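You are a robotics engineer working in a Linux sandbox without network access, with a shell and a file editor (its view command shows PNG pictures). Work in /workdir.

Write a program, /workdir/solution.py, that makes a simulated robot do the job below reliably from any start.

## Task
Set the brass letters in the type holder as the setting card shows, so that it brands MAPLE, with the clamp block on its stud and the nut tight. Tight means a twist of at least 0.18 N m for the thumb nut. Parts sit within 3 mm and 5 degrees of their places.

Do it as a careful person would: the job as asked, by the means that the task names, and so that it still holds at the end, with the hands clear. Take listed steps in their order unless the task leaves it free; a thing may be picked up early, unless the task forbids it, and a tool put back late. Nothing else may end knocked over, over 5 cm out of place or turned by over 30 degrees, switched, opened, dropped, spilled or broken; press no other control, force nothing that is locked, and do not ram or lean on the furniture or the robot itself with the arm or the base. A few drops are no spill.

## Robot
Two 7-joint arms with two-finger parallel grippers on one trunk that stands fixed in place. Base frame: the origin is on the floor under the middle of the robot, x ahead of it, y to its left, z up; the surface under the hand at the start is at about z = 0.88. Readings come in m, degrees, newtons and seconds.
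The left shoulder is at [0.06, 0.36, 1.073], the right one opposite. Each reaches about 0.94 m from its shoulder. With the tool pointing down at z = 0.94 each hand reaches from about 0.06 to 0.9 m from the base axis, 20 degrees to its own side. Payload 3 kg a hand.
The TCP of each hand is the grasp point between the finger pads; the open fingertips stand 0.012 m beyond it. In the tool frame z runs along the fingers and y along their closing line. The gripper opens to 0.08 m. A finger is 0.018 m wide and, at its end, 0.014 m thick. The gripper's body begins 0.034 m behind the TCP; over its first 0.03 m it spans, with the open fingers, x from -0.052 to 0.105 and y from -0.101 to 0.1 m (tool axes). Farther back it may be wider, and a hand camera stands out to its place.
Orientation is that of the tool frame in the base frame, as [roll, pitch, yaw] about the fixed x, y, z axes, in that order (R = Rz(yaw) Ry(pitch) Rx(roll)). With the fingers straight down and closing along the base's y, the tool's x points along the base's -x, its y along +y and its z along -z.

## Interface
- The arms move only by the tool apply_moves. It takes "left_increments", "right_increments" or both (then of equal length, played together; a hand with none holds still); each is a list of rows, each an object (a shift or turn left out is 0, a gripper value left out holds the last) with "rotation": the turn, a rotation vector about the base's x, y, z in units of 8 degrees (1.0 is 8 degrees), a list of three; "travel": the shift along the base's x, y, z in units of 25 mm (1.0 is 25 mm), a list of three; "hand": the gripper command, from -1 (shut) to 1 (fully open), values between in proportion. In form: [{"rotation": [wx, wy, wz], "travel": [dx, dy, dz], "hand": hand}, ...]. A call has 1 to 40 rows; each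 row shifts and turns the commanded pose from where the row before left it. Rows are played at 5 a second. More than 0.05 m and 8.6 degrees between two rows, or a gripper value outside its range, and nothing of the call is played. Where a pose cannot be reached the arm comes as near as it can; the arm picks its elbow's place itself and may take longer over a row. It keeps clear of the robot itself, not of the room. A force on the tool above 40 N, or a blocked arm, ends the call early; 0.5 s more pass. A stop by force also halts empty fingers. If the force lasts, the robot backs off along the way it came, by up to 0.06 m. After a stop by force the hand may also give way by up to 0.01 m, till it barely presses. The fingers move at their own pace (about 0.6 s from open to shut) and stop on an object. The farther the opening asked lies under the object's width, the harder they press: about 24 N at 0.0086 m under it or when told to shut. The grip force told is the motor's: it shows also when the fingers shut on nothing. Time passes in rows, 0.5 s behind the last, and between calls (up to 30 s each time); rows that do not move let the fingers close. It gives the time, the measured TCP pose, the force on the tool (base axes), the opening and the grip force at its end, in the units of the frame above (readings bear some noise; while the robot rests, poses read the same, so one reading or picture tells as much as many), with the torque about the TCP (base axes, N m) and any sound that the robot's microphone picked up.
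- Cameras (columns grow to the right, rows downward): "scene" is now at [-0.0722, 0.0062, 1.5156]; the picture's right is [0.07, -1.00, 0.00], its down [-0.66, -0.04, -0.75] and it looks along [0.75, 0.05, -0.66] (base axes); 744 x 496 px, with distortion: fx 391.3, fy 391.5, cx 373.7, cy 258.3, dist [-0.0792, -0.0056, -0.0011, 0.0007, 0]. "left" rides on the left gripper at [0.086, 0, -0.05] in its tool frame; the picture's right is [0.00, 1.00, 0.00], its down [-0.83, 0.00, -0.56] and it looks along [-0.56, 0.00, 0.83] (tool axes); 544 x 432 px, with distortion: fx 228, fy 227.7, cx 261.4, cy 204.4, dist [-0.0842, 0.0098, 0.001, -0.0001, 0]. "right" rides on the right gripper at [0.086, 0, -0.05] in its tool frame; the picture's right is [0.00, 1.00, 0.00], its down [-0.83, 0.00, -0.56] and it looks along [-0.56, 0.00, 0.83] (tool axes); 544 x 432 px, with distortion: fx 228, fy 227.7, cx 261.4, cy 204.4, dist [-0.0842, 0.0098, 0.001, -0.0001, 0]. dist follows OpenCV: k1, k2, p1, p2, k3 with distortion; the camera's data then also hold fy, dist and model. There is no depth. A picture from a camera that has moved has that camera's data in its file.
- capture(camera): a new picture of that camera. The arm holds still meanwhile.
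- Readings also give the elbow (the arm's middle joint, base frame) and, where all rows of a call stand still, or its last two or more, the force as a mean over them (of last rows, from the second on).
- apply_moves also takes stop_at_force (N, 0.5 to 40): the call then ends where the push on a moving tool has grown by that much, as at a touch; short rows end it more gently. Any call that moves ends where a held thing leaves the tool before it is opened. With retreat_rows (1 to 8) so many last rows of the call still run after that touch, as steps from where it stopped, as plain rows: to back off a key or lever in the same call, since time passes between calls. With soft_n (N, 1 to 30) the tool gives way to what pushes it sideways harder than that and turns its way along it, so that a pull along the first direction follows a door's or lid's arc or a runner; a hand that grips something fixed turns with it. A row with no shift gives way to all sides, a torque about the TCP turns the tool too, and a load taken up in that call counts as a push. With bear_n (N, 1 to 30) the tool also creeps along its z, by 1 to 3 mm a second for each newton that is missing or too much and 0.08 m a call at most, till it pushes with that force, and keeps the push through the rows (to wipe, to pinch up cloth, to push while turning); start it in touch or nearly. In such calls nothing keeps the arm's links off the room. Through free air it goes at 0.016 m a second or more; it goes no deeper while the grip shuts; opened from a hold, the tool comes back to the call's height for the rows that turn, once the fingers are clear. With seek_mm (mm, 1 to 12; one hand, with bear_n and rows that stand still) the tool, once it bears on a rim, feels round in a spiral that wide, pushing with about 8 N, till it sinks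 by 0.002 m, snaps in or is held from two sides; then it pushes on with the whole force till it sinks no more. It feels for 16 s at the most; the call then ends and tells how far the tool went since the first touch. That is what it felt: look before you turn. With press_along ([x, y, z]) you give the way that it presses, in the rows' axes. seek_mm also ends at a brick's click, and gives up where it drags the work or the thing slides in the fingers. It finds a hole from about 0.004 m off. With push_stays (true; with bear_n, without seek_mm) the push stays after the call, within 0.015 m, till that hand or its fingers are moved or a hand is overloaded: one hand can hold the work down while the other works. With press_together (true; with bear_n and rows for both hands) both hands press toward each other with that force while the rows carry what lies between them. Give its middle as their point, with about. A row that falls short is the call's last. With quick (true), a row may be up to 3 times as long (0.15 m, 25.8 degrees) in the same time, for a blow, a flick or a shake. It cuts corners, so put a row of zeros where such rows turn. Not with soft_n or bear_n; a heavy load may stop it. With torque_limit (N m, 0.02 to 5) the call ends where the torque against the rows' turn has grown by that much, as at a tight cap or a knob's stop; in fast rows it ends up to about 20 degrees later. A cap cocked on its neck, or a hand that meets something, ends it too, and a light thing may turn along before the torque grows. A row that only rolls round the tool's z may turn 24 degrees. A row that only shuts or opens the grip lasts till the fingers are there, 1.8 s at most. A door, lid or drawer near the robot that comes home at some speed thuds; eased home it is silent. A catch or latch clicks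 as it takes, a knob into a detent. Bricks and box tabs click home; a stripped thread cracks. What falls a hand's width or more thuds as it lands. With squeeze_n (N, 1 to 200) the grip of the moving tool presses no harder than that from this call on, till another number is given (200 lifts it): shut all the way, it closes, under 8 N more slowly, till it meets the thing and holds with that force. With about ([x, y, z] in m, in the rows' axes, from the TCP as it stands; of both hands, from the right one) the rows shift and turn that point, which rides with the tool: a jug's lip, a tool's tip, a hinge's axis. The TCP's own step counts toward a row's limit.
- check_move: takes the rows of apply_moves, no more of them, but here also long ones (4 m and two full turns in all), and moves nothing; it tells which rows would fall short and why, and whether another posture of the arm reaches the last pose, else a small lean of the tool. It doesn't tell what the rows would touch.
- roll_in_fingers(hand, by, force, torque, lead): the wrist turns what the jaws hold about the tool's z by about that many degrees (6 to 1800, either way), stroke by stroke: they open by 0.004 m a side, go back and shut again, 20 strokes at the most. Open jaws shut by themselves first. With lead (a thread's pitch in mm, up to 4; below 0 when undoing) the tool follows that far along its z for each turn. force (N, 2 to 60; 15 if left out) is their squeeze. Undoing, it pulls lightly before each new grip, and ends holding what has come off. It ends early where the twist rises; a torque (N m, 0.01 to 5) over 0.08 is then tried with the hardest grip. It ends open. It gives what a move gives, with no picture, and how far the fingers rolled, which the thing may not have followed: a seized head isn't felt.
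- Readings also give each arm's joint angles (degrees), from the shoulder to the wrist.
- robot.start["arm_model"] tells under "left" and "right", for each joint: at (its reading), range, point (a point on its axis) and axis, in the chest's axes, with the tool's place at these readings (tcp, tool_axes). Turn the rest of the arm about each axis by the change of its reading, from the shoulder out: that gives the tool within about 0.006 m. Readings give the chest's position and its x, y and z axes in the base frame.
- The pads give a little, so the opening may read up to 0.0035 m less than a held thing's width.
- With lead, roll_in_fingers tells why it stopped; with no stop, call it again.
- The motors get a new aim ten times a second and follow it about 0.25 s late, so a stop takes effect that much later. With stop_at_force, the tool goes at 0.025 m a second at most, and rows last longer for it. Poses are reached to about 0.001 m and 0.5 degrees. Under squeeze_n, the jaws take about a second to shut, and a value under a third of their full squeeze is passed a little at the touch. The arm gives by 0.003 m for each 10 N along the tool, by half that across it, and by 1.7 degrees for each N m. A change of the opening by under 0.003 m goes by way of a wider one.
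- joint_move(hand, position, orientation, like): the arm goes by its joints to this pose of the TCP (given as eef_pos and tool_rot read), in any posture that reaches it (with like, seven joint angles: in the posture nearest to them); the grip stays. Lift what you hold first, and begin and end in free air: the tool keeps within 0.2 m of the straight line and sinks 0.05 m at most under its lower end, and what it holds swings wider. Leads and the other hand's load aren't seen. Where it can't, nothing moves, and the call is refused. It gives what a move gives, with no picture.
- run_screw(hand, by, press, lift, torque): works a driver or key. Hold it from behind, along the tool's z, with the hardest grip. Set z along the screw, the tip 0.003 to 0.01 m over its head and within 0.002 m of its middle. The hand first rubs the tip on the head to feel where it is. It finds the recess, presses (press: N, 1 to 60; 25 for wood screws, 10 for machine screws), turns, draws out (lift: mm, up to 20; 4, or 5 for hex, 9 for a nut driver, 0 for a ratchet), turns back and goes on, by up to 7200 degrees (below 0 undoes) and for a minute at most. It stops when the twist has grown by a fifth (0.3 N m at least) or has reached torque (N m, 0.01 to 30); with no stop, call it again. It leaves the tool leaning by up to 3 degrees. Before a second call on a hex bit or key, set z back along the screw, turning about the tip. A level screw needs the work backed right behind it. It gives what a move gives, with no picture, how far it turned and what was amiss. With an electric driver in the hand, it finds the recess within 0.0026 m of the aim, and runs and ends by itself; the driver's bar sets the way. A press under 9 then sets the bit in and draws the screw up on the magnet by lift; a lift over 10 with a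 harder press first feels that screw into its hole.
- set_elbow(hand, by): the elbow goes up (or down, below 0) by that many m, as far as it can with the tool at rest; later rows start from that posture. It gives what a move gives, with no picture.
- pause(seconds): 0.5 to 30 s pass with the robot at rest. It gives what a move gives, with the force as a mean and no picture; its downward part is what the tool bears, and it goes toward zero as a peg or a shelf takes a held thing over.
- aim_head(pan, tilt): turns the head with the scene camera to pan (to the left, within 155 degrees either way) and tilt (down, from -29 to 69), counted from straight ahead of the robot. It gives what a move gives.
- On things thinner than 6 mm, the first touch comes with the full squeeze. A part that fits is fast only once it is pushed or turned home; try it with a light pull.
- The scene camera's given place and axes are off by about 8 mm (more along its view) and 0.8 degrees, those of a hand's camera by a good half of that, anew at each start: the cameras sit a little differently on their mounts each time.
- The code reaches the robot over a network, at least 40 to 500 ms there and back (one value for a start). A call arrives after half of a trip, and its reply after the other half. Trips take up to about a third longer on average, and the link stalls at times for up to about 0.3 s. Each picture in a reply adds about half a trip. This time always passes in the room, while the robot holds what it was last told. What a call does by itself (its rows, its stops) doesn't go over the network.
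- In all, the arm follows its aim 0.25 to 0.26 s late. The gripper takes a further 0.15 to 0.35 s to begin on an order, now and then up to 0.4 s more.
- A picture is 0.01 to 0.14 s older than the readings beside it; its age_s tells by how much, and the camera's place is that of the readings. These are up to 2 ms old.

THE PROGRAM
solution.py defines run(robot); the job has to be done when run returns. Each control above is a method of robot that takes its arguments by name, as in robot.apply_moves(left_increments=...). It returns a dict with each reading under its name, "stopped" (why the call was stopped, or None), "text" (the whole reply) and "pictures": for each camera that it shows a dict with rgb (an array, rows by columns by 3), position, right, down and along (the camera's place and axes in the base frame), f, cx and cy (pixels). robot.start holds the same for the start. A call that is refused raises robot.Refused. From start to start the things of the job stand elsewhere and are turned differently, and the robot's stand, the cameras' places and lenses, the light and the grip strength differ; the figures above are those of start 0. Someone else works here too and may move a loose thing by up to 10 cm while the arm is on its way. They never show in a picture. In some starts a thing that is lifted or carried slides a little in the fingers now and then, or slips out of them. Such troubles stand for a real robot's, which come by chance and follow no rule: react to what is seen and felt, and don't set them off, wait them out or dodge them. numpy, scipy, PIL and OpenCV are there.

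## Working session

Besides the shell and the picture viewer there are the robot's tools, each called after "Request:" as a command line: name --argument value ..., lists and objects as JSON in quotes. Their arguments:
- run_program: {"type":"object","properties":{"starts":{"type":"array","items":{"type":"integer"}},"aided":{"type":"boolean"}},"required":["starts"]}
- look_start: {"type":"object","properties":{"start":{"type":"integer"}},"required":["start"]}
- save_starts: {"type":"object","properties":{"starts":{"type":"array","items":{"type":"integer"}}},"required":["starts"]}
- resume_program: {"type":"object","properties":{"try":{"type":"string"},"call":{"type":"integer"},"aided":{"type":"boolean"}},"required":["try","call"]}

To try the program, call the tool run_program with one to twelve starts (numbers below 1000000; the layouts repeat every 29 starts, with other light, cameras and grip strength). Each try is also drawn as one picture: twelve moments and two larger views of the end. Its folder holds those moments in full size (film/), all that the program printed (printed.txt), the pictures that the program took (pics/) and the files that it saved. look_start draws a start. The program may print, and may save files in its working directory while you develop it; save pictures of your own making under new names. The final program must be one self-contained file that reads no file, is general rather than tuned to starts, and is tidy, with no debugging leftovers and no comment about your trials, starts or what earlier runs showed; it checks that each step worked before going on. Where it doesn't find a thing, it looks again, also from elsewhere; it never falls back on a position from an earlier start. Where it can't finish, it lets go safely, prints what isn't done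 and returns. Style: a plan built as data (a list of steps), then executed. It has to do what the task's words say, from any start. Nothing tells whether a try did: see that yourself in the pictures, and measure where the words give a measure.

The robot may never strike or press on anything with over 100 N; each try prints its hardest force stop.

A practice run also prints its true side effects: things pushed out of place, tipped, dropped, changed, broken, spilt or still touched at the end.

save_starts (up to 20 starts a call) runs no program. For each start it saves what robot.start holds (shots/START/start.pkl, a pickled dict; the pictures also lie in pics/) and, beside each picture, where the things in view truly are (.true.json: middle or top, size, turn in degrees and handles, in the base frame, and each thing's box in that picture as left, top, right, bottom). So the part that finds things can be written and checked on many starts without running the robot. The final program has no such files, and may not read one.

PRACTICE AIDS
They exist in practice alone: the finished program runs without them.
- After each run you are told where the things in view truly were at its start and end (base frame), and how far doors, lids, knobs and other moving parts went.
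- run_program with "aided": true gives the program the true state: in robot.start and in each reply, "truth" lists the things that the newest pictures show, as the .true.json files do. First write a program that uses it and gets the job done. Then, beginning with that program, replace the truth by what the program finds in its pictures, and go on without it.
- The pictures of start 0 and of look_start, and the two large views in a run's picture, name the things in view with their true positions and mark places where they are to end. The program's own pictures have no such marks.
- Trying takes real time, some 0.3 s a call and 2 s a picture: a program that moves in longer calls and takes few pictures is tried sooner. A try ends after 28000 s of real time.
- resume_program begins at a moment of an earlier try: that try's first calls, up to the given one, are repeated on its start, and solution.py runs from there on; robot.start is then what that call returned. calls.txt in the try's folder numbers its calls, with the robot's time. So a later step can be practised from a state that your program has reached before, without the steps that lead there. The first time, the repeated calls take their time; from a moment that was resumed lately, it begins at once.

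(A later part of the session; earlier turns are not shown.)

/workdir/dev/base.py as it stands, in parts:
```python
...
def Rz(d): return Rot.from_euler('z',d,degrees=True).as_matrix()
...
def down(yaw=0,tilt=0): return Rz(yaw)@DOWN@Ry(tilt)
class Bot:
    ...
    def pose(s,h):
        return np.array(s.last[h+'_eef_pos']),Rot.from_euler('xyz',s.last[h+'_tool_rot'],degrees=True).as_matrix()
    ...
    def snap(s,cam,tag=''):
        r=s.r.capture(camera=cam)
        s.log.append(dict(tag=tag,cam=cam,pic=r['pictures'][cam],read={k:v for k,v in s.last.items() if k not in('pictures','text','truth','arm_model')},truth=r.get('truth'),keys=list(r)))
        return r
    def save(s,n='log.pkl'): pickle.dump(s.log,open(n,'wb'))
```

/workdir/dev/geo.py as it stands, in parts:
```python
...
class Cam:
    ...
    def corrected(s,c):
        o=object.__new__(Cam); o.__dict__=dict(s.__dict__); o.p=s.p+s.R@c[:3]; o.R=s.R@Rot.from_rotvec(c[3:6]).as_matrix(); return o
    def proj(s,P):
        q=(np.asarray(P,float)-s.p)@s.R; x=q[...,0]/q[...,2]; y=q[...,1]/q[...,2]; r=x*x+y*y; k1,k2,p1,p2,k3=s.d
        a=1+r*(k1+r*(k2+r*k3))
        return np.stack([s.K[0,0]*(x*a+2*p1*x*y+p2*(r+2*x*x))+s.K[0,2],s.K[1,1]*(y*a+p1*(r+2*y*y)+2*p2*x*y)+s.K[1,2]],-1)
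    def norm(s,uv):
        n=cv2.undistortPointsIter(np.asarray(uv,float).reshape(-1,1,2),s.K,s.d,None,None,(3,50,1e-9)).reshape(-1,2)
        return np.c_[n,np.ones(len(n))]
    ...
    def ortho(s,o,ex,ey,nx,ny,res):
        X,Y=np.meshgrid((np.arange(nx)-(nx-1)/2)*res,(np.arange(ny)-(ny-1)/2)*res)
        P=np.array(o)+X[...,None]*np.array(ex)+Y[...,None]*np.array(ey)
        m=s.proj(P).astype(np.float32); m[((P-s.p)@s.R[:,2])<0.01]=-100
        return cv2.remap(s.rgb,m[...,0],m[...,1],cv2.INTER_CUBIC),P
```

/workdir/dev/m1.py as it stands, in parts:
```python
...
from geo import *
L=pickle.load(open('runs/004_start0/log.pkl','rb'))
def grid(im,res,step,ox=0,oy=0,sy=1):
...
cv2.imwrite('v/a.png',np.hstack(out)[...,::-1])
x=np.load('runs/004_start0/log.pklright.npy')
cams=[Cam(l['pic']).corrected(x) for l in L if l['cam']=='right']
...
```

View /workdir/v/a.png

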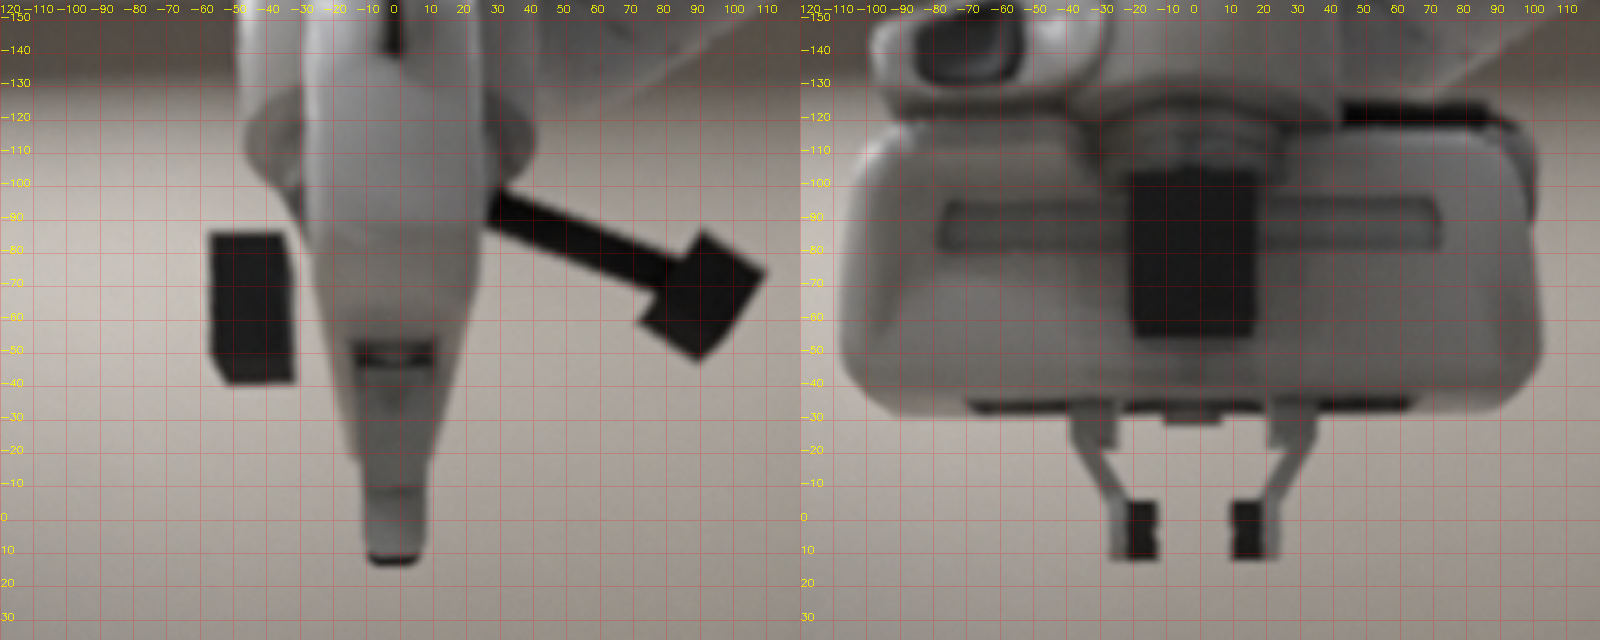

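View /workdir/v/b.png

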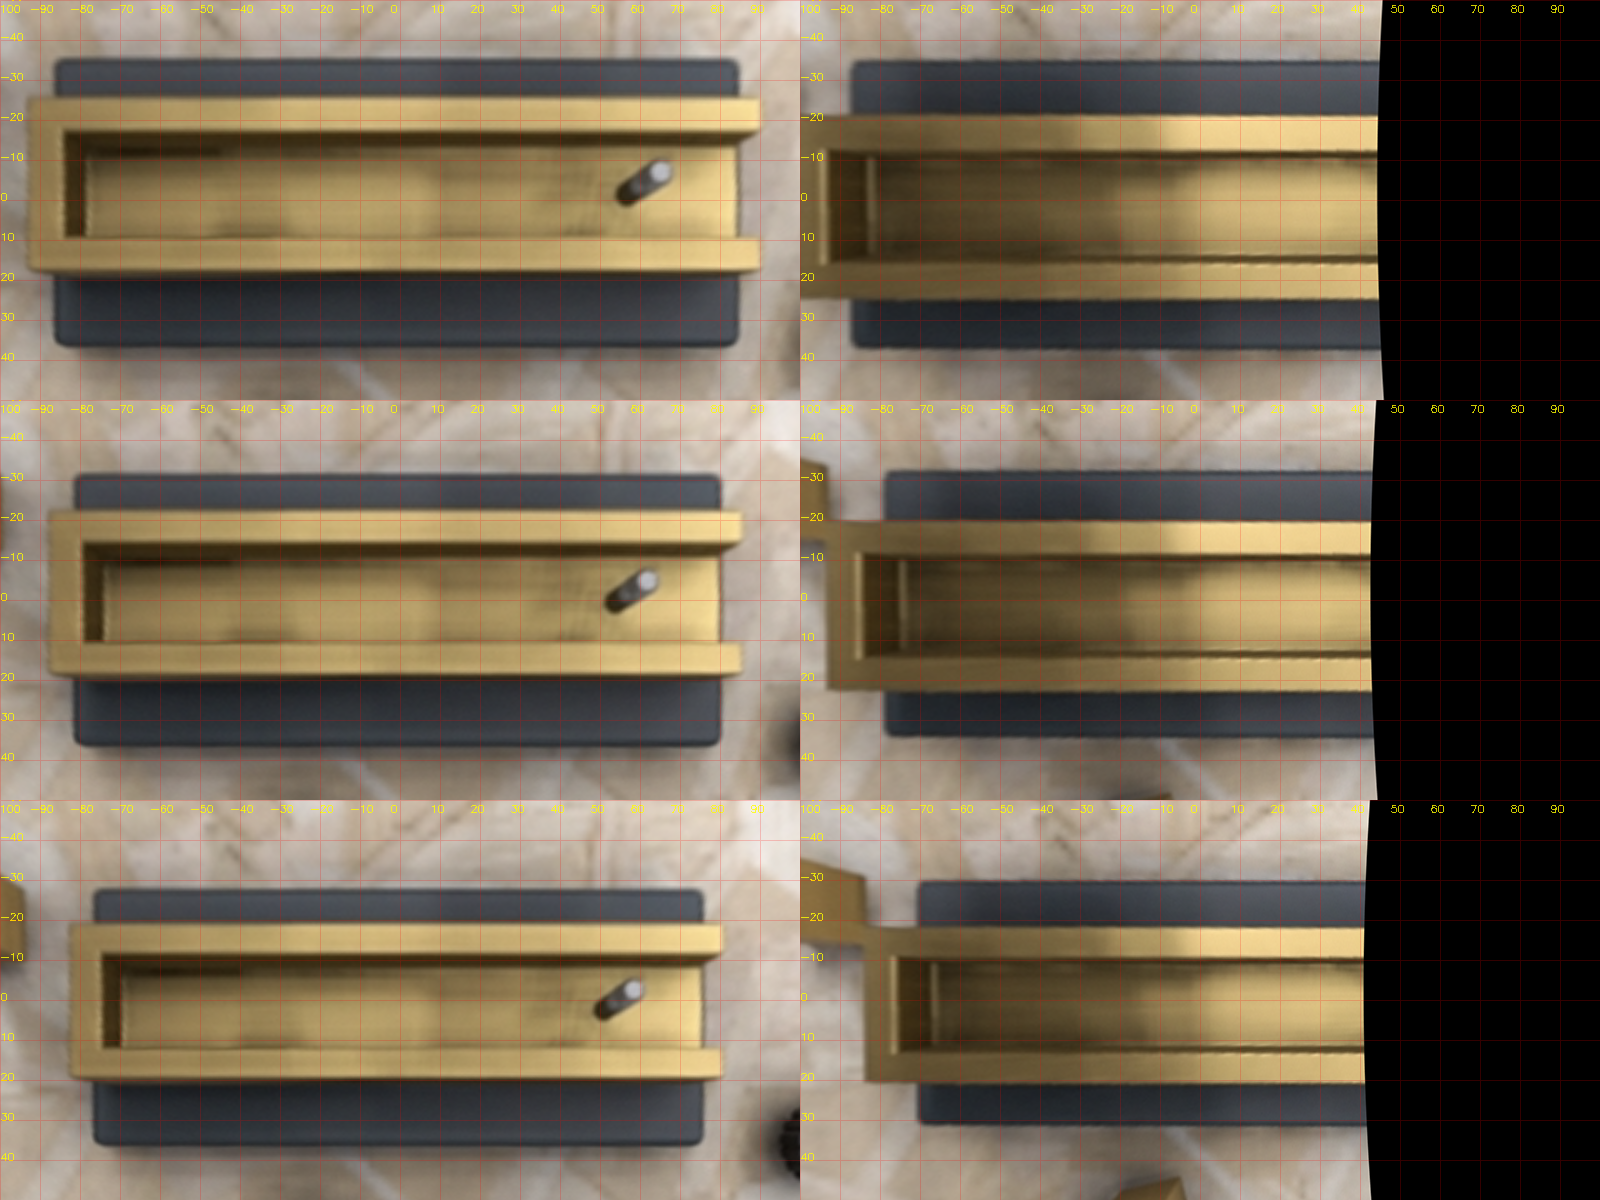

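```bash
cd /workdir; cat > dev/m2.py <<'E'
import sys; sys.path.insert(0,'dev')
from geo import *
from scipy.ndimage import map_coordinates
L=pickle.load(open('runs/004_start0/log.pkl','rb'))
x=np.load('runs/004_start0/log.pklright.npy')
cams=[Cam(l['pic']).corrected(x) for l in L if l['cam']=='right']
def W(u,v,z): return np.stack(np.broadcast_arrays(0.605+v,0.02-u,z),-1)   # u along holder to stud end, v away from the robot
# lateral profiles: for each edge guess (v,z), find the edge in each view and triangulate
def edge(kind,a,z,rng,tol=2.5,views=None):
    rows=[]
    for i,c in enumerate(cams):
        if views is not None and i not in views: continue
        t=np.linspace(*rng,40)[:,None]/1000; s=(a+np.arange(-tol,tol+.01,0.05))[None]/1000
        P=W(t,s,z) if kind=='v' else W(s,t,z)
        uv=c.proj(P); ok=((uv[...,0]>3)&(uv[...,0]<540)&(uv[...,1]>3)&(uv[...,1]<260)).all(1)
        if ok.sum()<10: continue
        pr=np.stack([cv2.remap(c.rgb[...,k].astype(np.float32),uv[ok,:,0].astype(np.float32),uv[ok,:,1].astype(np.float32),cv2.INTER_CUBIC).mean(0) for k in range(3)],1)
        from scipy.ndimage import gaussian_filter1d as gf
        g=np.linalg.norm(gf(pr,4,axis=0,order=1),axis=1); j=g.argmax()
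        cp=(c.p[0]-0.605) if kind=='v' else (0.02-c.p[1])
        slope=(s[0,j]-cp)/(c.p[2]-z)
        if 3<j<len(g)-4: rows.append((i,s[0,j]*1000,slope,g[j]))
    print(kind,a,z,' '.join(f'[{i}] {e:.2f}@{sl:.2f}' for i,e,sl,g in rows))
    r=np.array(rows); 
    f=least_squares(lambda q:q[0]+q[1]*r[:,2]-r[:,1],[a,0],loss='cauchy',f_scale=0.2).x
    print('    => pos %.2f  z %.4f'%(f[0],z+f[1]/1000))
if __name__=='__main__':
    edge('v',19,0.913,(-60,40)); edge('v',-19,0.913,(-60,40)); edge('v',11.5,0.913,(-60,40),1.5); edge('v',-11.5,0.913,(-60,40),1.5)
    edge('v',11.5,0.901,(-60,40),1.5)
    edge('v',-36,0.888,(-60,60)); edge('v',36,0.888,(-60,60))
    edge('u',-81,0.913,(-15,15)); edge('u',-73,0.913,(-8,8),1.5); edge('u',-73,0.901,(-8,8),1.5); edge('u',79,0.913,(-18,-12));edge('u',79,0.913,(12,18)); edge('u',85,0.888,(-33,-25)); edge('u',-85,0.888,(-33,-25)); edge('u',79,0.901,(-8,8))
    out=[]
    for i,z in [(1,0.913),(2,0.913),(3,0.913),(7,0.913),(9,0.913),(11,0.913)]:
        c=cams[i]; uv=c.proj(W(0.06,0,z)); im=cv2.getRectSubPix(c.rgb,(110,110),tuple(uv)); out.append(cv2.resize(im,None,fx=4.5,fy=4.5,interpolation=cv2.INTER_CUBIC))
    cv2.imwrite('v/b.png',np.vstack([np.hstack(out[:3]),np.hstack(out[3:])])[...,::-1])
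E
python3 dev/m2.py
```

```text
v 19 0.913 [0] 18.00@0.33 [1] 18.00@0.70 [4] 17.80@0.13 [5] 17.55@0.15 [6] 17.40@-0.15 [7] 18.00@0.98 [8] 17.65@0.04 [9] 17.95@0.45 [10] 17.60@0.17 [11] 19.25@0.74 [14] 17.40@-0.07
    => pos 17.55  z 0.9136
v -19 0.913 [0] -19.60@0.09 [1] -19.70@0.33 [2] -19.55@0.37 [4] -20.35@-0.20 [5] -20.25@-0.20 [6] -20.55@-0.46 [7] -19.35@0.67 [8] -20.15@-0.19 [9] -19.80@0.18 [10] -20.20@-0.12 [11] -19.80@0.35
    => pos -20.04  z 0.9141
v 11.5 0.913 [0] 10.85@0.28 [1] 10.80@0.63 [4] 10.50@0.07 [5] 10.45@0.08 [6] 10.40@-0.21 [7] 10.65@0.92 [8] 10.65@-0.01 [9] 10.65@0.39 [10] 10.45@0.12 [11] 10.90@0.65 [14] 10.55@-0.12
    => pos 10.53  z 0.9134
v -11.5 0.913 [0] -12.70@0.14 [1] -12.15@0.41 [2] -11.70@0.45 [4] -12.65@-0.13 [5] -12.70@-0.13 [6] -12.65@-0.40 [7] -12.50@0.73 [8] -12.60@-0.15 [9] -11.95@0.24 [10] -11.70@-0.05 [11] -11.95@0.43
    => pos -12.44  z 0.9139
v 11.5 0.901 [0] 10.45@0.26 [1] 10.35@0.56 [2] 10.55@0.60 [3] 11.60@0.10 [4] 11.25@0.07 [5] 11.45@0.08 [6] 12.25@-0.18 [7] 11.05@0.84 [8] 10.60@-0.01 [9] 10.45@0.36 [10] 11.75@0.11 [11] 10.40@0.58 [14] 10.20@-0.11
    => pos 11.70  z 0.8987
v -36 0.888 [0] -36.95@-0.01 [1] -37.75@0.13 [2] -37.80@0.15 [3] -38.10@-0.30 [4] -37.95@-0.29 [5] -38.05@-0.29 [6] -38.20@-0.50 [7] -34.00@0.46 [8] -37.85@-0.26 [9] -37.35@0.05 [10] -37.85@-0.21 [11] -37.90@0.13
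    => pos -37.82  z 0.8886
v 36 0.888 [0] 36.15@0.38 [1] 35.60@0.70 [2] 38.10@0.76 [3] 35.40@0.28 [4] 35.40@0.24 [5] 35.45@0.26 [6] 34.60@-0.01 [7] 34.00@0.92 [8] 35.00@0.12 [9] 36.55@0.49 [10] 35.40@0.26 [11] 37.60@0.74 [14] 34.80@0.06
    => pos 34.47  z 0.8922
u -81 0.913 [0] -81.35@-0.53 [1] -81.45@-0.81 [5] -81.10@-0.95 [6] -81.30@-1.08 [7] -81.35@-0.70 [8] -81.45@-0.50 [9] -80.55@-0.27 [14] -80.75@-0.08
    => pos -80.82  z 0.9136
u -73 0.913 [0] -73.05@-0.47 [1] -73.30@-0.73 [5] -73.15@-0.88 [6] -72.90@-1.01 [7] -72.85@-0.63 [8] -73.20@-0.45 [9] -73.25@-0.22 [10] -72.95@-0.15
    => pos -73.16  z 0.9129
u -73 0.901 [0] -73.60@-0.44 [1] -73.90@-0.66 [5] -74.15@-0.80 [6] -74.15@-0.93 [7] -73.45@-0.57 [8] -73.70@-0.42 [9] -72.95@-0.20 [10] -72.60@-0.13 [14] -73.55@-0.02
    => pos -72.68  z 0.9028
u 79 0.913 [0] 78.85@0.47 [1] 79.20@0.76 [2] 78.90@-0.42 [3] 79.30@-0.61 [4] 79.45@-0.02 [6] 79.70@0.23 [7] 79.05@0.63 [8] 78.75@0.46 [9] 79.65@0.85 [10] 79.60@1.01 [11] 79.20@-0.43
    => pos 79.24  z 0.9130
u 79 0.913 [0] 79.15@0.47 [1] 79.10@0.76 [2] 78.75@-0.42 [3] 79.45@-0.61 [4] 79.35@-0.02 [6] 79.00@0.23 [7] 80.05@0.63 [8] 78.90@0.46 [9] 79.65@0.85 [10] 79.20@1.00 [11] 78.90@-0.43
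    => pos 78.99  z 0.9132
u 85 0.888 [0] 85.75@0.44 [1] 86.65@0.67 [2] 85.50@-0.28 [3] 86.35@-0.43 [4] 84.55@0.02 [6] 85.55@0.23 [7] 86.30@0.57 [8] 85.35@0.43 [9] 87.05@0.77 [10] 87.20@0.89 [11] 85.60@-0.29
    => pos 85.85  z 0.8892
u -85 0.888 [0] -87.15@-0.49 [1] -87.15@-0.70 [5] -85.00@-0.80 [6] -86.50@-0.93 [7] -87.25@-0.62 [8] -87.15@-0.47
    => pos -94.16  z 0.8767
u 79 0.901 [0] 79.10@0.44 [1] 79.20@0.68 [2] 78.90@-0.38 [3] 79.35@-0.54 [4] 79.35@-0.02 [6] 79.30@0.21 [7] 78.90@0.57 [8] 78.85@0.43 [9] 79.50@0.79 [10] 79.25@0.92 [11] 79.05@-0.38
    => pos 79.15  z 0.9011
```

View /workdir/v/b.png

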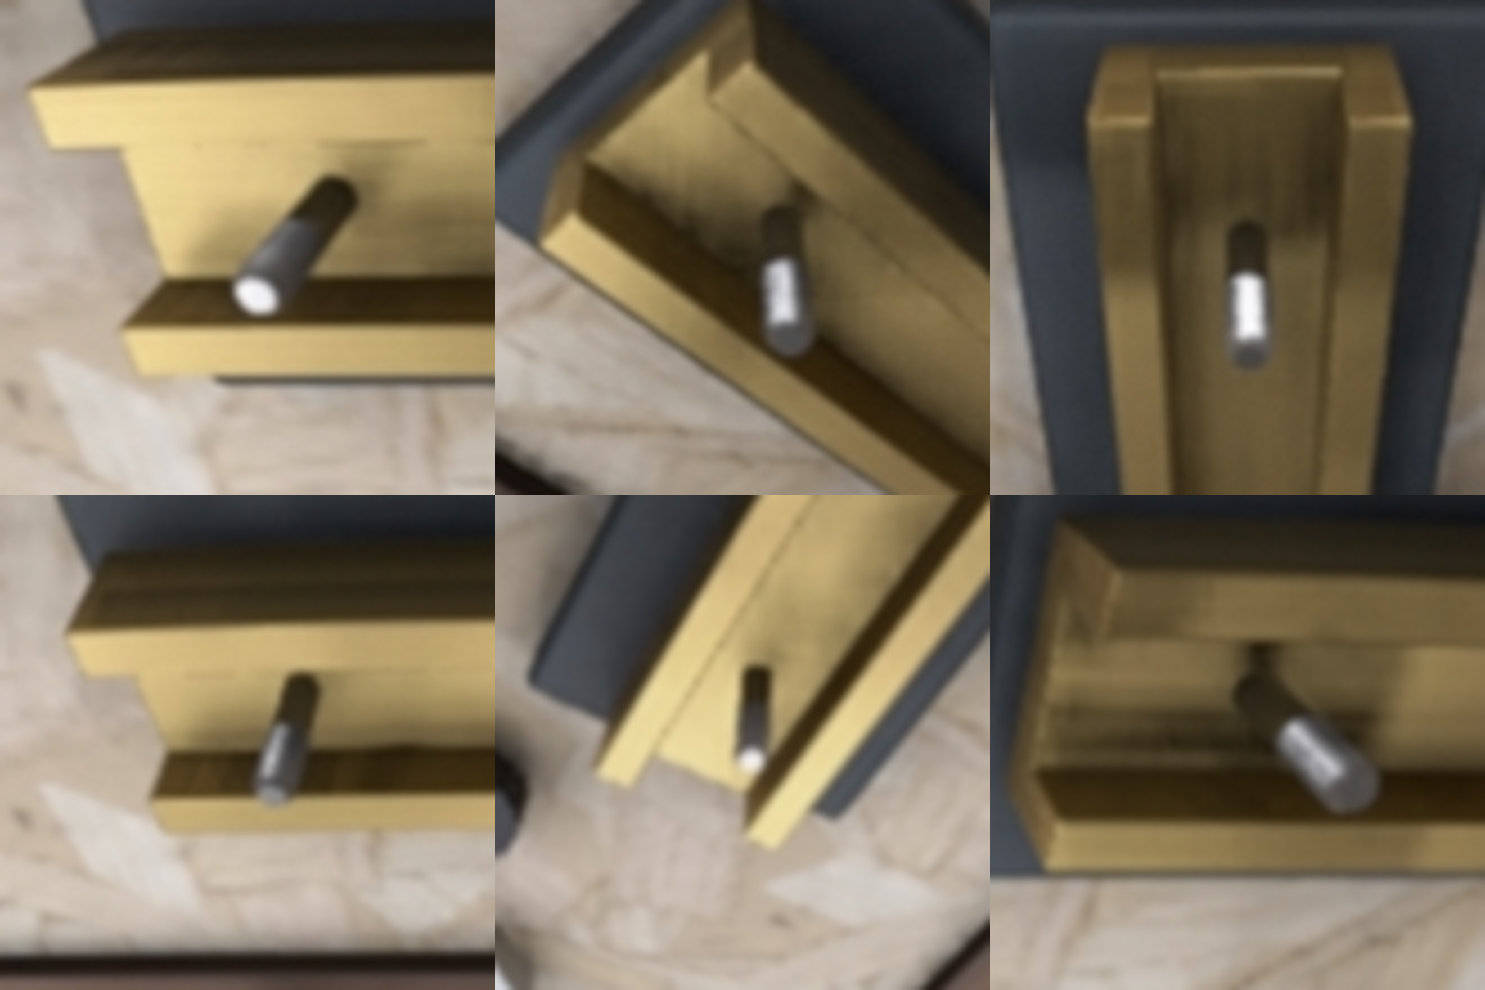

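```bash
cd /workdir; cat > dev/ex3.py <<'E'
def run(robot):
    b=Bot(robot)
    T={t['name']:t for t in robot.start['truth']}
    H=np.array(T['type holder']['centre']); H[2]=0.88; hy=T['type holder']['yaw']+90
    def W(u,v,z): return H+Rz(hy)@np.array([v,-u,z])
    def go(h,p,R,grip=None):
        rows=b.rows(h,p,R,grip)
        while len(rows)>38:
            b.last=robot.apply_moves(**{h+'_increments':rows[:30]}); rows=b.rows(h,p,R,grip)
        b.last=robot.apply_moves(**{h+'_increments':rows+[{},{}]})
        e=(b.pose(h)[0]-p)*1000
        if np.linalg.norm(e)>5 or b.last['stopped']: print(h,np.round(p,3),'err',np.round(e,1),b.last['stopped'])
    SH={'left':np.array([0.06,0.36]),'right':np.array([0.06,-0.36])}
    def park(h):
        p,R=b.pose(h); go(h,[p[0],p[1],1.15],None)
        go(h,np.array([0.30,0.62,1.17]) if h=='left' else np.array([0.36,-0.45,1.17]),down(0))
    def look(h,q,yaw,height,tilt=0,ahead=0.035,tag=''):
        R=down(yaw,tilt); cam=np.array([q[0],q[1],0.88+height])-Rz(yaw)@np.array([ahead,0,0])
        go(h,cam-R@np.array([0.086,0,-0.05]),R); b.snap(h,tag)
    park('left'); park('right'); b.snap('scene','scene')
    things=[t for n,t in T.items() if n.startswith('letter') or n in('clamp block','thumb nut')]
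    for h in('right','left'):
        s=1 if h=='left' else -1
        look(h,W(-s*0.1,0.04,0),hy,0.27,ahead=0.07,tag='survey')
        look(h,W(0,0.0,0),hy,0.2,tilt=-15,ahead=0.1,tag='cal')
        look(h,W(-s*0.02,0.0,0),hy+80,0.17,tag='cal')
        look(h,W(-s*0.02,0.0,0),hy-80,0.17,tag='cal')
        for t in things:
            c=np.array(t['centre'])
            if min(SH,key=lambda k:np.linalg.norm(SH[k]-c[:2]))!=h: continue
            far=np.linalg.norm(SH[h]-c[:2])>0.75
            look(h,c,hy,0.15,tilt=-12 if far else 0,tag=t['name'])
            if t['tilt']>0 or np.random.rand()<0.4:
                for a in ([80,-80] if t['tilt']>0 else [np.random.uniform(-80,80)]):
                    look(h,c,hy+a,0.15,ahead=0.08,tag=t['name'])
        park(h)
    for l in b.log: l['T']=T
    b.save()
E
cat dev/base.py dev/ex3.py > solution.py
```

```text
(no output)
```

Request:
run_program --starts '[2,4,7,9,15,18]' --aided true

```text
start 2: the program ran to its end; ended at 99 s after 49 calls; force stops 0; side effects: none; picture: runs/005_start2/film.png
truly, at the start (base frame, m): letter e type middle [0.723, -0.14, 0.891], turned -100.0 degrees; letter l type middle [0.485, -0.169, 0.893], turned -138.0 degrees; letter p type middle [0.619, -0.011, 0.893], turned 25.0 degrees; letter a type middle [0.546, -0.204, 0.893], turned 46.0 degrees; letter m type middle [0.579, 0.035, 0.893], turned -162.0 degrees; clamp block middle [0.54, -0.267, 0.886], turned 137.0 degrees; thumb nut middle [0.599, -0.259, 0.887], turned -141.0 degrees; setting card middle [0.602, 0.161, 0.922], turned -89.0 degrees; vice jaw middle [0.49, -0.4, 0.95], slid to 0.0 (shut 0.0, open 0.08); letter h type middle [0.67, -0.019, 0.901], turned -92.0 degrees; vice screw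 bar middle [0.415, -0.4, 0.926], turned to 0.0 degrees (shut 0.0, open 200.0); type holder middle [0.555, -0.08, 0.903], turned -90.0 degrees; letter s type middle [0.67, -0.163, 0.901], turned -88.0 degrees; bare ash butter board middle [0.815, 0.145, 0.886], turned 0.0 degrees; type board middle [0.67, -0.115, 0.884], turned -90.0 degrees; bench scale tare button middle [0.784, -0.255, 0.899], slid to -0.0 (shut 0.0, open 0.002)
truly, at the end (base frame, m): letter e type middle [0.723, -0.14, 0.891], turned -100.0 degrees; letter l type middle [0.485, -0.169, 0.893], turned -138.0 degrees; letter p type middle [0.619, -0.011, 0.893], turned 25.0 degrees; letter a type middle [0.546, -0.204, 0.893], turned 46.0 degrees; letter m type middle [0.579, 0.035, 0.893], turned -162.0 degrees; clamp block middle [0.54, -0.267, 0.886], turned 137.0 degrees; thumb nut middle [0.599, -0.259, 0.887], turned -141.0 degrees; vice screw bar middle [0.415, -0.4, 0.926], turned to 0.0 degrees (shut 0.0, open 200.0); vice jaw middle [0.49, -0.4, 0.95], slid to 0.0 (shut 0.0, open 0.08)
truly, parts that move: vice jaw slides from 0 (shut) to 80 (open) mm: 0 at the start, 0 to 0 on the way, 0 at the end; vice screw bar turns from 0 (shut) to 200 (open) degrees: 0 at the start, 0 to 0 on the way, 0 at the end; bench scale tare button slides from 0 (shut) to 2 (open) mm: -0 at the start, -0 to -0 on the way, -0 at the end; wax drawer slides from 0 (shut) to 330 (open) mm: 0 at the start, 0 to 0 on the way, 0 at the end

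start 4: the program ran to its end; ended at 106 s after 53 calls; force stops 0; side effects: none; picture: runs/005_start4/film.png
truly, at the start (base frame, m): letter e type middle [0.825, -0.031, 0.891], turned -93.0 degrees; letter l type middle [0.811, 0.209, 0.893], turned 95.0 degrees; letter p type middle [0.82, 0.13, 0.893], turned 62.0 degrees; letter a type middle [0.613, -0.108, 0.893], turned 129.0 degrees; letter m type middle [0.711, -0.044, 0.891], turned 178.0 degrees; clamp block middle [0.673, -0.164, 0.886], turned 178.0 degrees; thumb nut middle [0.717, 0.018, 0.887], turned 1.0 degrees; vice jaw middle [0.59, -0.3, 0.95], slid to 0.0 (shut 0.0, open 0.08); vice screw bar middle [0.515, -0.3, 0.926], turned to 0.0 degrees (shut 0.0, open 200.0); setting card middle [0.674, 0.245, 0.922], turned -88.0 degrees; letter s type middle [0.77, -0.063, 0.901], turned -88.0 degrees; type holder middle [0.655, 0.02, 0.903], turned -90.0 degrees; pasteboard care card middle [0.855, -0.3, 0.88], turned -86.0 degrees; type board middle [0.77, -0.015, 0.884], turned -90.0 degrees; bench scale tare button middle [0.884, -0.155, 0.899], slid to -0.0 (shut 0.0, open 0.002); letter h type middle [0.77, 0.081, 0.901], turned -92.0 degrees
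truly, at the end (base frame, m): letter e type middle [0.825, -0.031, 0.891], turned -93.0 degrees; letter l type middle [0.811, 0.209, 0.893], turned 95.0 degrees; letter p type middle [0.82, 0.13, 0.893], turned 62.0 degrees; letter a type middle [0.613, -0.108, 0.893], turned 129.0 degrees; letter m type middle [0.711, -0.044, 0.891], turned 178.0 degrees; clamp block middle [0.673, -0.164, 0.886], turned 178.0 degrees; thumb nut middle [0.717, 0.018, 0.887], turned 1.0 degrees; vice screw bar middle [0.515, -0.3, 0.926], turned to 0.0 degrees (shut 0.0, open 200.0); vice jaw middle [0.59, -0.3, 0.95], slid to 0.0 (shut 0.0, open 0.08)
truly, parts that move: vice jaw slides from 0 (shut) to 80 (open) mm: 0 at the start, 0 to 0 on the way, 0 at the end; vice screw bar turns from 0 (shut) to 200 (open) degrees: 0 at the start, 0 to 0 on the way, 0 at the end; bench scale tare button slides from 0 (shut) to 2 (open) mm: -0 at the start, -0 to -0 on the way, -0 at the end; wax drawer slides from 0 (shut) to 330 (open) mm: 0 at the start, 0 to 0 on the way, 0 at the end; abrasives drawer slides from 0 (shut) to 330 (open) mm: 0 at the start, 0 to 0 on the way, 0 at the end
right [ 0.885 -0.031  0.999] err [-68.8  -6.9  -0.5] None
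right [ 0.826 -0.025  0.98 ] err [-10.4 -10.9  16.5] None
right [ 0.826 -0.037  0.98 ] err [-11.6   0.3  14.8] None
right [ 0.83  -0.065  1.15 ] err [ -0.3  -0.1 -84.9] None
left [0.88  0.13  0.999] err [-5.9 30.  -0.7] None
left [0.83  0.081 1.15 ] err [ -1.5   1.3 -65.6] None

start 7: the program ran to its end; ended at 93 s after 53 calls; force stops 0; side effects: none; picture: runs/005_start7/film.png
truly, at the start (base frame, m): letter e type middle [0.459, -0.138, 0.893], turned -50.0 degrees; letter l type middle [0.67, 0.125, 0.893], turned -150.0 degrees; letter p type middle [0.501, 0.159, 0.893], turned -57.0 degrees; letter a type middle [0.571, 0.012, 0.893], turned 3.0 degrees; letter m type middle [0.668, -0.063, 0.893], turned -36.0 degrees; clamp block middle [0.552, -0.169, 0.886], turned -125.0 degrees; thumb nut middle [0.505, -0.101, 0.887], turned 81.0 degrees; vice jaw middle [0.44, -0.3, 0.95], slid to 0.0 (shut 0.0, open 0.08); setting card middle [0.572, 0.277, 0.922], turned -78.0 degrees; vice screw bar middle [0.365, -0.3, 0.926], turned to 0.0 degrees (shut 0.0, open 200.0); letter h type middle [0.62, 0.081, 0.901], turned -92.0 degrees; letter s type middle [0.62, -0.063, 0.901], turned -88.0 degrees; type holder middle [0.505, 0.02, 0.903], turned -90.0 degrees; bench scale tare button middle [0.734, -0.155, 0.899], slid to -0.0 (shut 0.0, open 0.002); type board middle [0.62, -0.015, 0.884], turned -90.0 degrees; bare ash butter board middle [0.765, 0.245, 0.886], turned 0.0 degrees
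truly, at the end (base frame, m): letter e type middle [0.459, -0.138, 0.893], turned -50.0 degrees; letter l type middle [0.67, 0.125, 0.893], turned -150.0 degrees; letter p type middle [0.501, 0.159, 0.893], turned -57.0 degrees; letter a type middle [0.571, 0.012, 0.893], turned 3.0 degrees; letter m type middle [0.668, -0.063, 0.893], turned -36.0 degrees; clamp block middle [0.552, -0.169, 0.886], turned -125.0 degrees; thumb nut middle [0.505, -0.101, 0.887], turned 81.0 degrees; vice jaw middle [0.44, -0.3, 0.95], slid to 0.0 (shut 0.0, open 0.08); vice screw bar middle [0.365, -0.3, 0.926], turned to 0.0 degrees (shut 0.0, open 200.0)
truly, parts that move: vice jaw slides from 0 (shut) to 80 (open) mm: 0 at the start, 0 to 0 on the way, 0 at the end; vice screw bar turns from 0 (shut) to 200 (open) degrees: 0 at the start, 0 to 0 on the way, 0 at the end; bench scale tare button slides from 0 (shut) to 2 (open) mm: -0 at the start, -0 to -0 on the way, -0 at the end; wax drawer slides from 0 (shut) to 330 (open) mm: 0 at the start, 0 to 0 on the way, 0 at the end; abrasives drawer slides from 0 (shut) to 330 (open) mm: 0 at the start, 0 to 0 on the way, 0 at the end

start 9: the program ran to its end; ended at 95 s after 47 calls; force stops 0; side effects: none; picture: runs/005_start9/film.png
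truly, at the start (base frame, m): letter e type middle [0.662, 0.214, 0.893], turned -146.0 degrees; letter l type middle [0.666, 0.051, 0.887], turned -168.0 degrees; letter p type middle [0.664, 0.14, 0.893], turned 32.0 degrees; letter a type middle [0.642, -0.017, 0.901], turned -96.0 degrees; letter m type middle [0.565, 0.141, 0.893], turned -155.0 degrees; clamp block middle [0.471, -0.175, 0.886], turned -108.0 degrees; thumb nut middle [0.544, -0.153, 0.887], turned 90.0 degrees; setting card middle [0.507, 0.261, 0.922], turned -107.0 degrees; vice jaw middle [0.44, -0.3, 0.95], slid to 0.0 (shut 0.0, open 0.08); letter h type middle [0.62, 0.081, 0.901], turned -92.0 degrees; vice screw bar middle [0.365, -0.3, 0.926], turned to 0.0 degrees (shut 0.0, open 200.0); letter s type middle [0.62, -0.063, 0.901], turned -88.0 degrees; type holder middle [0.505, 0.02, 0.903], turned -90.0 degrees; bare ash butter board middle [0.765, 0.245, 0.886], turned 0.0 degrees; type board middle [0.62, -0.015, 0.884], turned -90.0 degrees; bench scale tare button middle [0.734, -0.155, 0.899], slid to -0.0 (shut 0.0, open 0.002)
truly, at the end (base frame, m): letter e type middle [0.662, 0.214, 0.893], turned -146.0 degrees; letter l type middle [0.666, 0.051, 0.887], turned -168.0 degrees; letter p type middle [0.664, 0.14, 0.893], turned 32.0 degrees; letter a type middle [0.642, -0.017, 0.901], turned -96.0 degrees; letter m type middle [0.565, 0.141, 0.893], turned -155.0 degrees; clamp block middle [0.471, -0.175, 0.886], turned -108.0 degrees; thumb nut middle [0.544, -0.153, 0.887], turned 90.0 degrees; vice jaw middle [0.44, -0.3, 0.95], slid to 0.0 (shut 0.0, open 0.08); vice screw bar middle [0.365, -0.3, 0.926], turned to 0.0 degrees (shut 0.0, open 200.0)
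truly, parts that move: vice jaw slides from 0 (shut) to 80 (open) mm: 0 at the start, 0 to 0 on the way, 0 at the end; vice screw bar turns from 0 (shut) to 200 (open) degrees: 0 at the start, 0 to 0 on the way, 0 at the end; bench scale tare button slides from 0 (shut) to 2 (open) mm: -0 at the start, -0 to -0 on the way, -0 at the end; wax drawer slides from 0 (shut) to 330 (open) mm: 0 at the start, 0 to 0 on the way, 0 at the end

start 15: the program ran to its end; ended at 87 s after 53 calls; force stops 0; side effects: none; picture: runs/005_start15/film.png
truly, at the start (base frame, m): letter e type middle [0.619, 0.165, 0.893], turned 96.0 degrees; letter l type middle [0.618, 0.116, 0.893], turned -97.0 degrees; letter p type middle [0.528, -0.177, 0.893], turned -39.0 degrees; letter a type middle [0.523, -0.093, 0.89], turned 9.0 degrees; letter m type middle [0.517, -0.057, 0.893], turned 78.0 degrees; clamp block middle [0.477, -0.172, 0.886], turned -119.0 degrees; thumb nut middle [0.412, -0.13, 0.887], turned 115.0 degrees; vice jaw middle [0.39, -0.3, 0.95], slid to 0.0 (shut 0.0, open 0.08); letter h type middle [0.57, 0.081, 0.901], turned -92.0 degrees; vice screw bar middle [0.315, -0.3, 0.926], turned to 0.0 degrees (shut 0.0, open 200.0); setting card middle [0.516, 0.261, 0.922], turned -97.0 degrees; pasteboard care card middle [0.655, -0.3, 0.88], turned -86.0 degrees; type holder middle [0.455, 0.02, 0.903], turned -90.0 degrees; type board middle [0.57, -0.015, 0.884], turned -90.0 degrees; letter s type middle [0.57, -0.063, 0.901], turned -88.0 degrees; bench scale tare button middle [0.684, -0.155, 0.899], slid to -0.0 (shut 0.0, open 0.002)
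truly, at the end (base frame, m): letter e type middle [0.619, 0.165, 0.893], turned 96.0 degrees; letter l type middle [0.618, 0.116, 0.893], turned -97.0 degrees; letter p type middle [0.528, -0.177, 0.893], turned -39.0 degrees; letter a type middle [0.523, -0.093, 0.89], turned 9.0 degrees; letter m type middle [0.517, -0.057, 0.893], turned 78.0 degrees; clamp block middle [0.477, -0.172, 0.886], turned -119.0 degrees; thumb nut middle [0.412, -0.13, 0.887], turned 115.0 degrees; vice jaw middle [0.39, -0.3, 0.95], slid to 0.0 (shut 0.0, open 0.08); vice screw bar middle [0.315, -0.3, 0.926], turned to 0.0 degrees (shut 0.0, open 200.0); pasteboard care card middle [0.655, -0.3, 0.88], turned -86.0 degrees
truly, parts that move: vice jaw slides from 0 (shut) to 80 (open) mm: 0 at the start, 0 to 0 on the way, 0 at the end; vice screw bar turns from 0 (shut) to 200 (open) degrees: 0 at the start, 0 to 0 on the way, 0 at the end; bench scale tare button slides from 0 (shut) to 2 (open) mm: -0 at the start, -0 to -0 on the way, -0 at the end; wax drawer slides from 0 (shut) to 330 (open) mm: 0 at the start, 0 to 0 on the way, 0 at the end

start 18: the program ran to its end; ended at 95 s after 57 calls; force stops 0; side effects: none; picture: runs/005_start18/film.png
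truly, at the start (base frame, m): letter e type middle [0.574, 0.259, 0.893], turned 109.0 degrees; letter l type middle [0.488, 0.457, 0.893], turned -39.0 degrees; letter p type middle [0.469, 0.619, 0.893], turned -115.0 degrees; letter a type middle [0.398, 0.531, 0.893], turned -134.0 degrees; letter m type middle [0.636, 0.313, 0.893], turned 146.0 degrees; clamp block middle [0.55, 0.311, 0.886], turned 157.0 degrees; thumb nut middle [0.577, 0.352, 0.887], turned 44.0 degrees; vice screw bar middle [0.576, 0.081, 0.926], turned to 0.0 degrees (shut 0.0, open 200.0); vice jaw middle [0.629, 0.134, 0.95], slid to 0.0 (shut 0.0, open 0.08); type holder middle [0.449, 0.407, 0.903], turned -45.0 degrees; letter h type middle [0.487, 0.531, 0.901], turned -47.0 degrees; setting card middle [0.314, 0.638, 0.922], turned -48.0 degrees; type board middle [0.555, 0.463, 0.884], turned -45.0 degrees; letter s type middle [0.589, 0.429, 0.901], turned -43.0 degrees; bare ash butter board middle [0.474, 0.75, 0.886], turned 45.0 degrees
truly, at the end (base frame, m): letter e type middle [0.574, 0.259, 0.893], turned 109.0 degrees; letter l type middle [0.488, 0.457, 0.893], turned -39.0 degrees; letter m type middle [0.702, 0.28, 0.894], turned 146.0 degrees; clamp block middle [0.55, 0.311, 0.886], turned 157.0 degrees; thumb nut middle [0.577, 0.352, 0.887], turned 44.0 degrees; letter h type middle [0.487, 0.531, 0.901], turned -47.0 degrees; type holder middle [0.449, 0.407, 0.903], turned -45.0 degrees; type board middle [0.555, 0.463, 0.884], turned -45.0 degrees; letter s type middle [0.589, 0.429, 0.901], turned -43.0 degrees; abrasives drawer middle [0.348, 0.664, 0.723], slid to 0.0 (shut 0.0, open 0.33)
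truly, parts that move: vice screw bar turns from 0 (shut) to 200 (open) degrees: 0 at the start, 0 to 0 on the way, 0 at the end; vice jaw slides from 0 (shut) to 80 (open) mm: 0 at the start, 0 to 0 on the way, 0 at the end; bench scale tare button slides from 0 (shut) to 2 (open) mm: -0 at the start, -0 to -0 on the way, -0 at the end; abrasives drawer slides from 0 (shut) to 330 (open) mm: 0 at the start, 0 to 0 on the way, 0 at the end; wax drawer slides from 0 (shut) to 330 (open) mm: 0 at the start, 0 to 0 on the way, 0 at the end
right [0.559 0.376 1.1  ] err [ -32.4 -131.3   13.4] None
right [0.446 0.404 1.054] err [ 32.3 -66.9  19.3] None
right [0.434 0.435 1.   ] err [ 43.3 -96.6  71. ] None
right [0.505 0.364 1.   ] err [-28.  -25.3  69.6] None
right [0.477 0.338 1.15 ] err [  0.   -1.2 -77.8] None
```

```bash
ls /workdir/runs
```

```text
002_start1
003_start0
004_start0
005_start15
005_start18
005_start2
005_start4
005_start7
005_start9
```

```bash
cd /workdir; cat > dev/data.py <<'E'
import sys; sys.path.insert(0,'/workdir/dev')
from geo import *
import os
def tool(l):
    h=l['cam']; return np.array(l['read'][h+'_eef_pos']),Rot.from_euler('xyz',l['read'][h+'_tool_rot'],degrees=True).as_matrix()
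sift=cv2.SIFT_create(contrastThreshold=0.008)
def calib(L,verbose=False,use=None):
    cams=[Cam(l['pic']) for l in L]
    T=[tool(l) for l in L]
    Rm=Rot.from_matrix([R.T@c.R for (p,R),c in zip(T,cams)]).mean().as_matrix()
    t0=np.mean([R.T@(c.p-p) for (p,R),c in zip(T,cams)],0)
    for c,(p,R) in zip(cams,T): c.p=p+c.R@Rm.T@t0
    F=[]
    idx=range(len(cams)) if use is None else use
    for i in idx:
        c=cams[i]
        ctr=c.hit([[261,150]],0.88)[0]
        im,P=c.ortho(ctr,[0,-1,0],[-1,0,0],600,600,0.0008)
        uv=c.proj(P); m=(uv[...,0]>10)&(uv[...,0]<534)&(uv[...,1]>8)&(uv[...,1]<258)
        k,d=sift.detectAndCompute(cv2.cvtColor(im,cv2.COLOR_RGB2GRAY),m.astype(np.uint8))
        xy=np.array([q.pt for q in k]); W=ctr+np.c_[-(xy[:,1]-299.5),-(xy[:,0]-299.5),0*xy[:,0]]*0.0008
        F.append((i,W,c.proj(W),d))
    M=[]
    for a in range(len(F)):
        for b in range(a+1,len(F)):
            mm=cv2.BFMatcher().knnMatch(F[a][3],F[b][3],k=2)
            g=[(x.queryIdx,x.trainIdx) for x,y in mm if x.distance<0.7*y.distance and np.linalg.norm(F[a][1][x.queryIdx]-F[b][1][x.trainIdx])<0.025]
            if len(g)>5:
                g=np.array(g); i,j=F[a][0],F[b][0]; M.append((i,j,cams[i].norm(F[a][2][g[:,0]]),cams[j].norm(F[b][2][g[:,1]])))
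    def hit(c,n,z): d=n@c.R.T; return (c.p+d*((z-c.p[2])/d[:,2])[:,None])[:,:2]
    def res(x):
        cc=[c.corrected(x) for c in cams]
        return np.concatenate([(hit(cc[i],a,0.88)-hit(cc[j],b,0.88)).ravel() for i,j,a,b in M])*1000
    x=np.zeros(6)
    for fs in [2,0.7,0.3]: x=least_squares(res,x,loss='cauchy',f_scale=fs,x_scale=1e-3).x
    if verbose: print(len(cams),sum(len(m[2]) for m in M),np.round(t0*1000,1),np.round((t0+Rm@x[:3])*1000,2),np.round(np.degrees(x[3:]),2),np.round(np.median(abs(res(x))),2),np.round(Rot.from_matrix(Rm).as_rotvec(degrees=True),1),cams[0].K[0,0])
    return [c.corrected(x) for c in cams]
def load(run):
    f=f'/workdir/runs/{run}/cal.pkl'
    if os.path.exists(f): return pickle.load(open(f,'rb'))
    L=pickle.load(open(f'/workdir/runs/{run}/log.pkl','rb'))
    for h in('left','right'):
        S=[l for l in L if l['cam']==h]
        print(run,h); calib(S,True,range(4))
        for l,c in zip(S,calib(S,True)): l['c']=c
    pickle.dump(L,open(f,'wb')); return L
RUNS=['005_start%d'%s for s in(2,4,7,9,15,18)]
if __name__=='__main__':
    G={}; ly=[]
    for r in RUNS:
        for l in load(r):
            t=l['T'].get(l['tag'])
            if not t: continue
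            a=np.radians(t['yaw']); ex=[np.cos(a),np.sin(a),0]; ey=[np.sin(a),-np.cos(a),0]
            if t['tilt']==0:
                z=t['foot_top_z'][1]-(0.001 if 'letter' in l['tag'] else 0)
                G.setdefault(l['tag'],[]).append(l['c'].ortho([*t['centre'][:2],z],ex,ey,170,170,0.0002 if 'clamp' not in l['tag'] else 0.0003)[0])
            else:
                uv=l['c'].proj(np.array(t['centre'])); ly.append(cv2.resize(cv2.getRectSubPix(l['c'].rgb,(85,85),tuple(uv)),None,fx=3,fy=3,interpolation=cv2.INTER_CUBIC))
    cv2.imwrite('/workdir/v/a.png',np.vstack([np.hstack((G[k]*3)[:8]) for k in sorted(G)])[...,::-1])
    while len(ly)%6: ly.append(ly[0]*0)
    cv2.imwrite('/workdir/v/b.png',np.vstack([np.hstack(ly[i:i+6]) for i in range(0,len(ly),6)])[...,::-1])
E
python3 -c "
import sys; sys.path.insert(0,'dev')
import data
for r in data.RUNS: data.load(r)" ; python3 dev/data.py
```

```text
005_start2 left
5 1065 [ 86.   -0.4 -50.8] [ 83.11   1.92 -52.27] [ 0.21 -0.2   0.24] 0.33 [-26.7 -26.9  87.1] 228.0
5 1520 [ 86.   -0.4 -50.8] [ 83.04   1.61 -52.53] [ 0.24 -0.1   0.2 ] 0.36 [-26.7 -26.9  87.1] 228.0
005_start2 right
15 639 [ 87.2   0.5 -50.4] [ 87.18  -6.8  -52.68] [-0.3   0.44  0.23] 0.29 [-26.7 -26.9  87.1] 228.0
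15 7107 [ 87.2   0.5 -50.4] [ 87.29  -6.74 -53.54] [-0.27  0.34  0.37] 0.29 [-26.7 -26.9  87.1] 228.0
005_start4 left
8 1049 [ 86.8   0.5 -51. ] [ 86.17   2.11 -55.4 ] [-0.69 -0.15  0.03] 0.27 [-26.8 -26.8  87. ] 228.0
8 3525 [ 86.8   0.5 -51. ] [ 86.13   2.19 -55.68] [-0.66 -0.13 -0.04] 0.33 [-26.8 -26.8  87. ] 228.0
005_start4 right
14 1207 [ 85.    0.1 -50.3] [ 82.45   3.82 -46.26] [0.14 0.35 0.53] 0.23 [-26.8 -26.8  87.1] 228.0
14 13274 [ 85.    0.1 -50.3] [ 82.29   3.66 -46.35] [0.19 0.35 0.55] 0.32 [-26.8 -26.8  87.1] 228.0
005_start7 left
9 1195 [ 85.4   0.1 -50.8] [ 87.37  -0.32 -49.17] [-0.31  0.7  -0.07] 0.26 [-26.8 -26.9  87.1] 228.0
9 4618 [ 85.4   0.1 -50.8] [ 88.02  -0.39 -48.97] [-0.49  0.55  0.25] 0.33 [-26.8 -26.9  87.1] 228.0
005_start7 right
13 742 [ 86.6  -1.2 -50.5] [ 85.59   4.53 -52.04] [-0.03  0.2  -0.08] 0.35 [-26.8 -26.9  87.1] 228.0
13 7265 [ 86.6  -1.2 -50.5] [ 85.96   4.23 -52.43] [-0.1   0.33 -0.24] 0.29 [-26.8 -26.9  87.1] 228.0
005_start9 left
11 976 [ 86.7   0.4 -50.9] [ 85.16   1.11 -48.34] [-0.05 -0.16 -0.  ] 0.23 [-26.8 -26.8  87. ] 228.0
11 5166 [ 86.7   0.4 -50.9] [ 85.39   0.86 -49.  ] [-0.08 -0.11 -0.03] 0.32 [-26.8 -26.8  87. ] 228.0
005_start9 right
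8 1108 [ 84.9  -0.1 -50.4] [ 89.91  -2.32 -54.17] [-0.29  0.35  0.3 ] 0.29 [-26.8 -26.8  87.1] 228.0
8 3588 [ 84.9  -0.1 -50.4] [ 89.81  -2.32 -53.62] [-0.3   0.35  0.29] 0.3 [-26.8 -26.8  87.1] 228.0
005_start15 left
9 729 [ 86.7  -0.4 -51. ] [ 94.12   0.51 -48.86] [-0.32 -0.71 -0.13] 0.22 [-26.8 -26.8  87. ] 228.0
9 2767 [ 86.7  -0.4 -51. ] [ 94.31   0.44 -49.46] [-0.33 -0.7  -0.09] 0.32 [-26.8 -26.8  87. ] 228.0
005_start15 right
13 1338 [ 86.    1.3 -50.4] [ 86.27   2.02 -52.53] [-0.48  0.42 -0.26] 0.2 [-26.8 -26.8  87. ] 228.0
13 11912 [ 86.    1.3 -50.4] [ 86.28   2.17 -52.56] [-0.47  0.36 -0.21] 0.21 [-26.8 -26.8  87. ] 228.0
005_start18 left
20 1139 [ 86.5  -0.9 -51. ] [ 88.07   0.51 -49.88] [-0.11 -0.15  0.25] 0.27 [-26.7 -26.8  87.1] 228.0
20 20049 [ 86.5  -0.9 -51. ] [ 88.39   0.58 -50.34] [-0.16 -0.15  0.22] 0.28 [-26.7 -26.8  87.1] 228.0
005_start18 right
4 2617 [ 86.8   1.6 -50.2] [ 77.12   8.41 -59.01] [-0.44  0.79 -0.25] 0.33 [-26.7 -26.8  87.1] 228.0
4 2617 [ 86.8   1.6 -50.2] [ 77.12   8.41 -59.01] [-0.44  0.79 -0.25] 0.33 [-26.7 -26.8  87.1] 228.0
```

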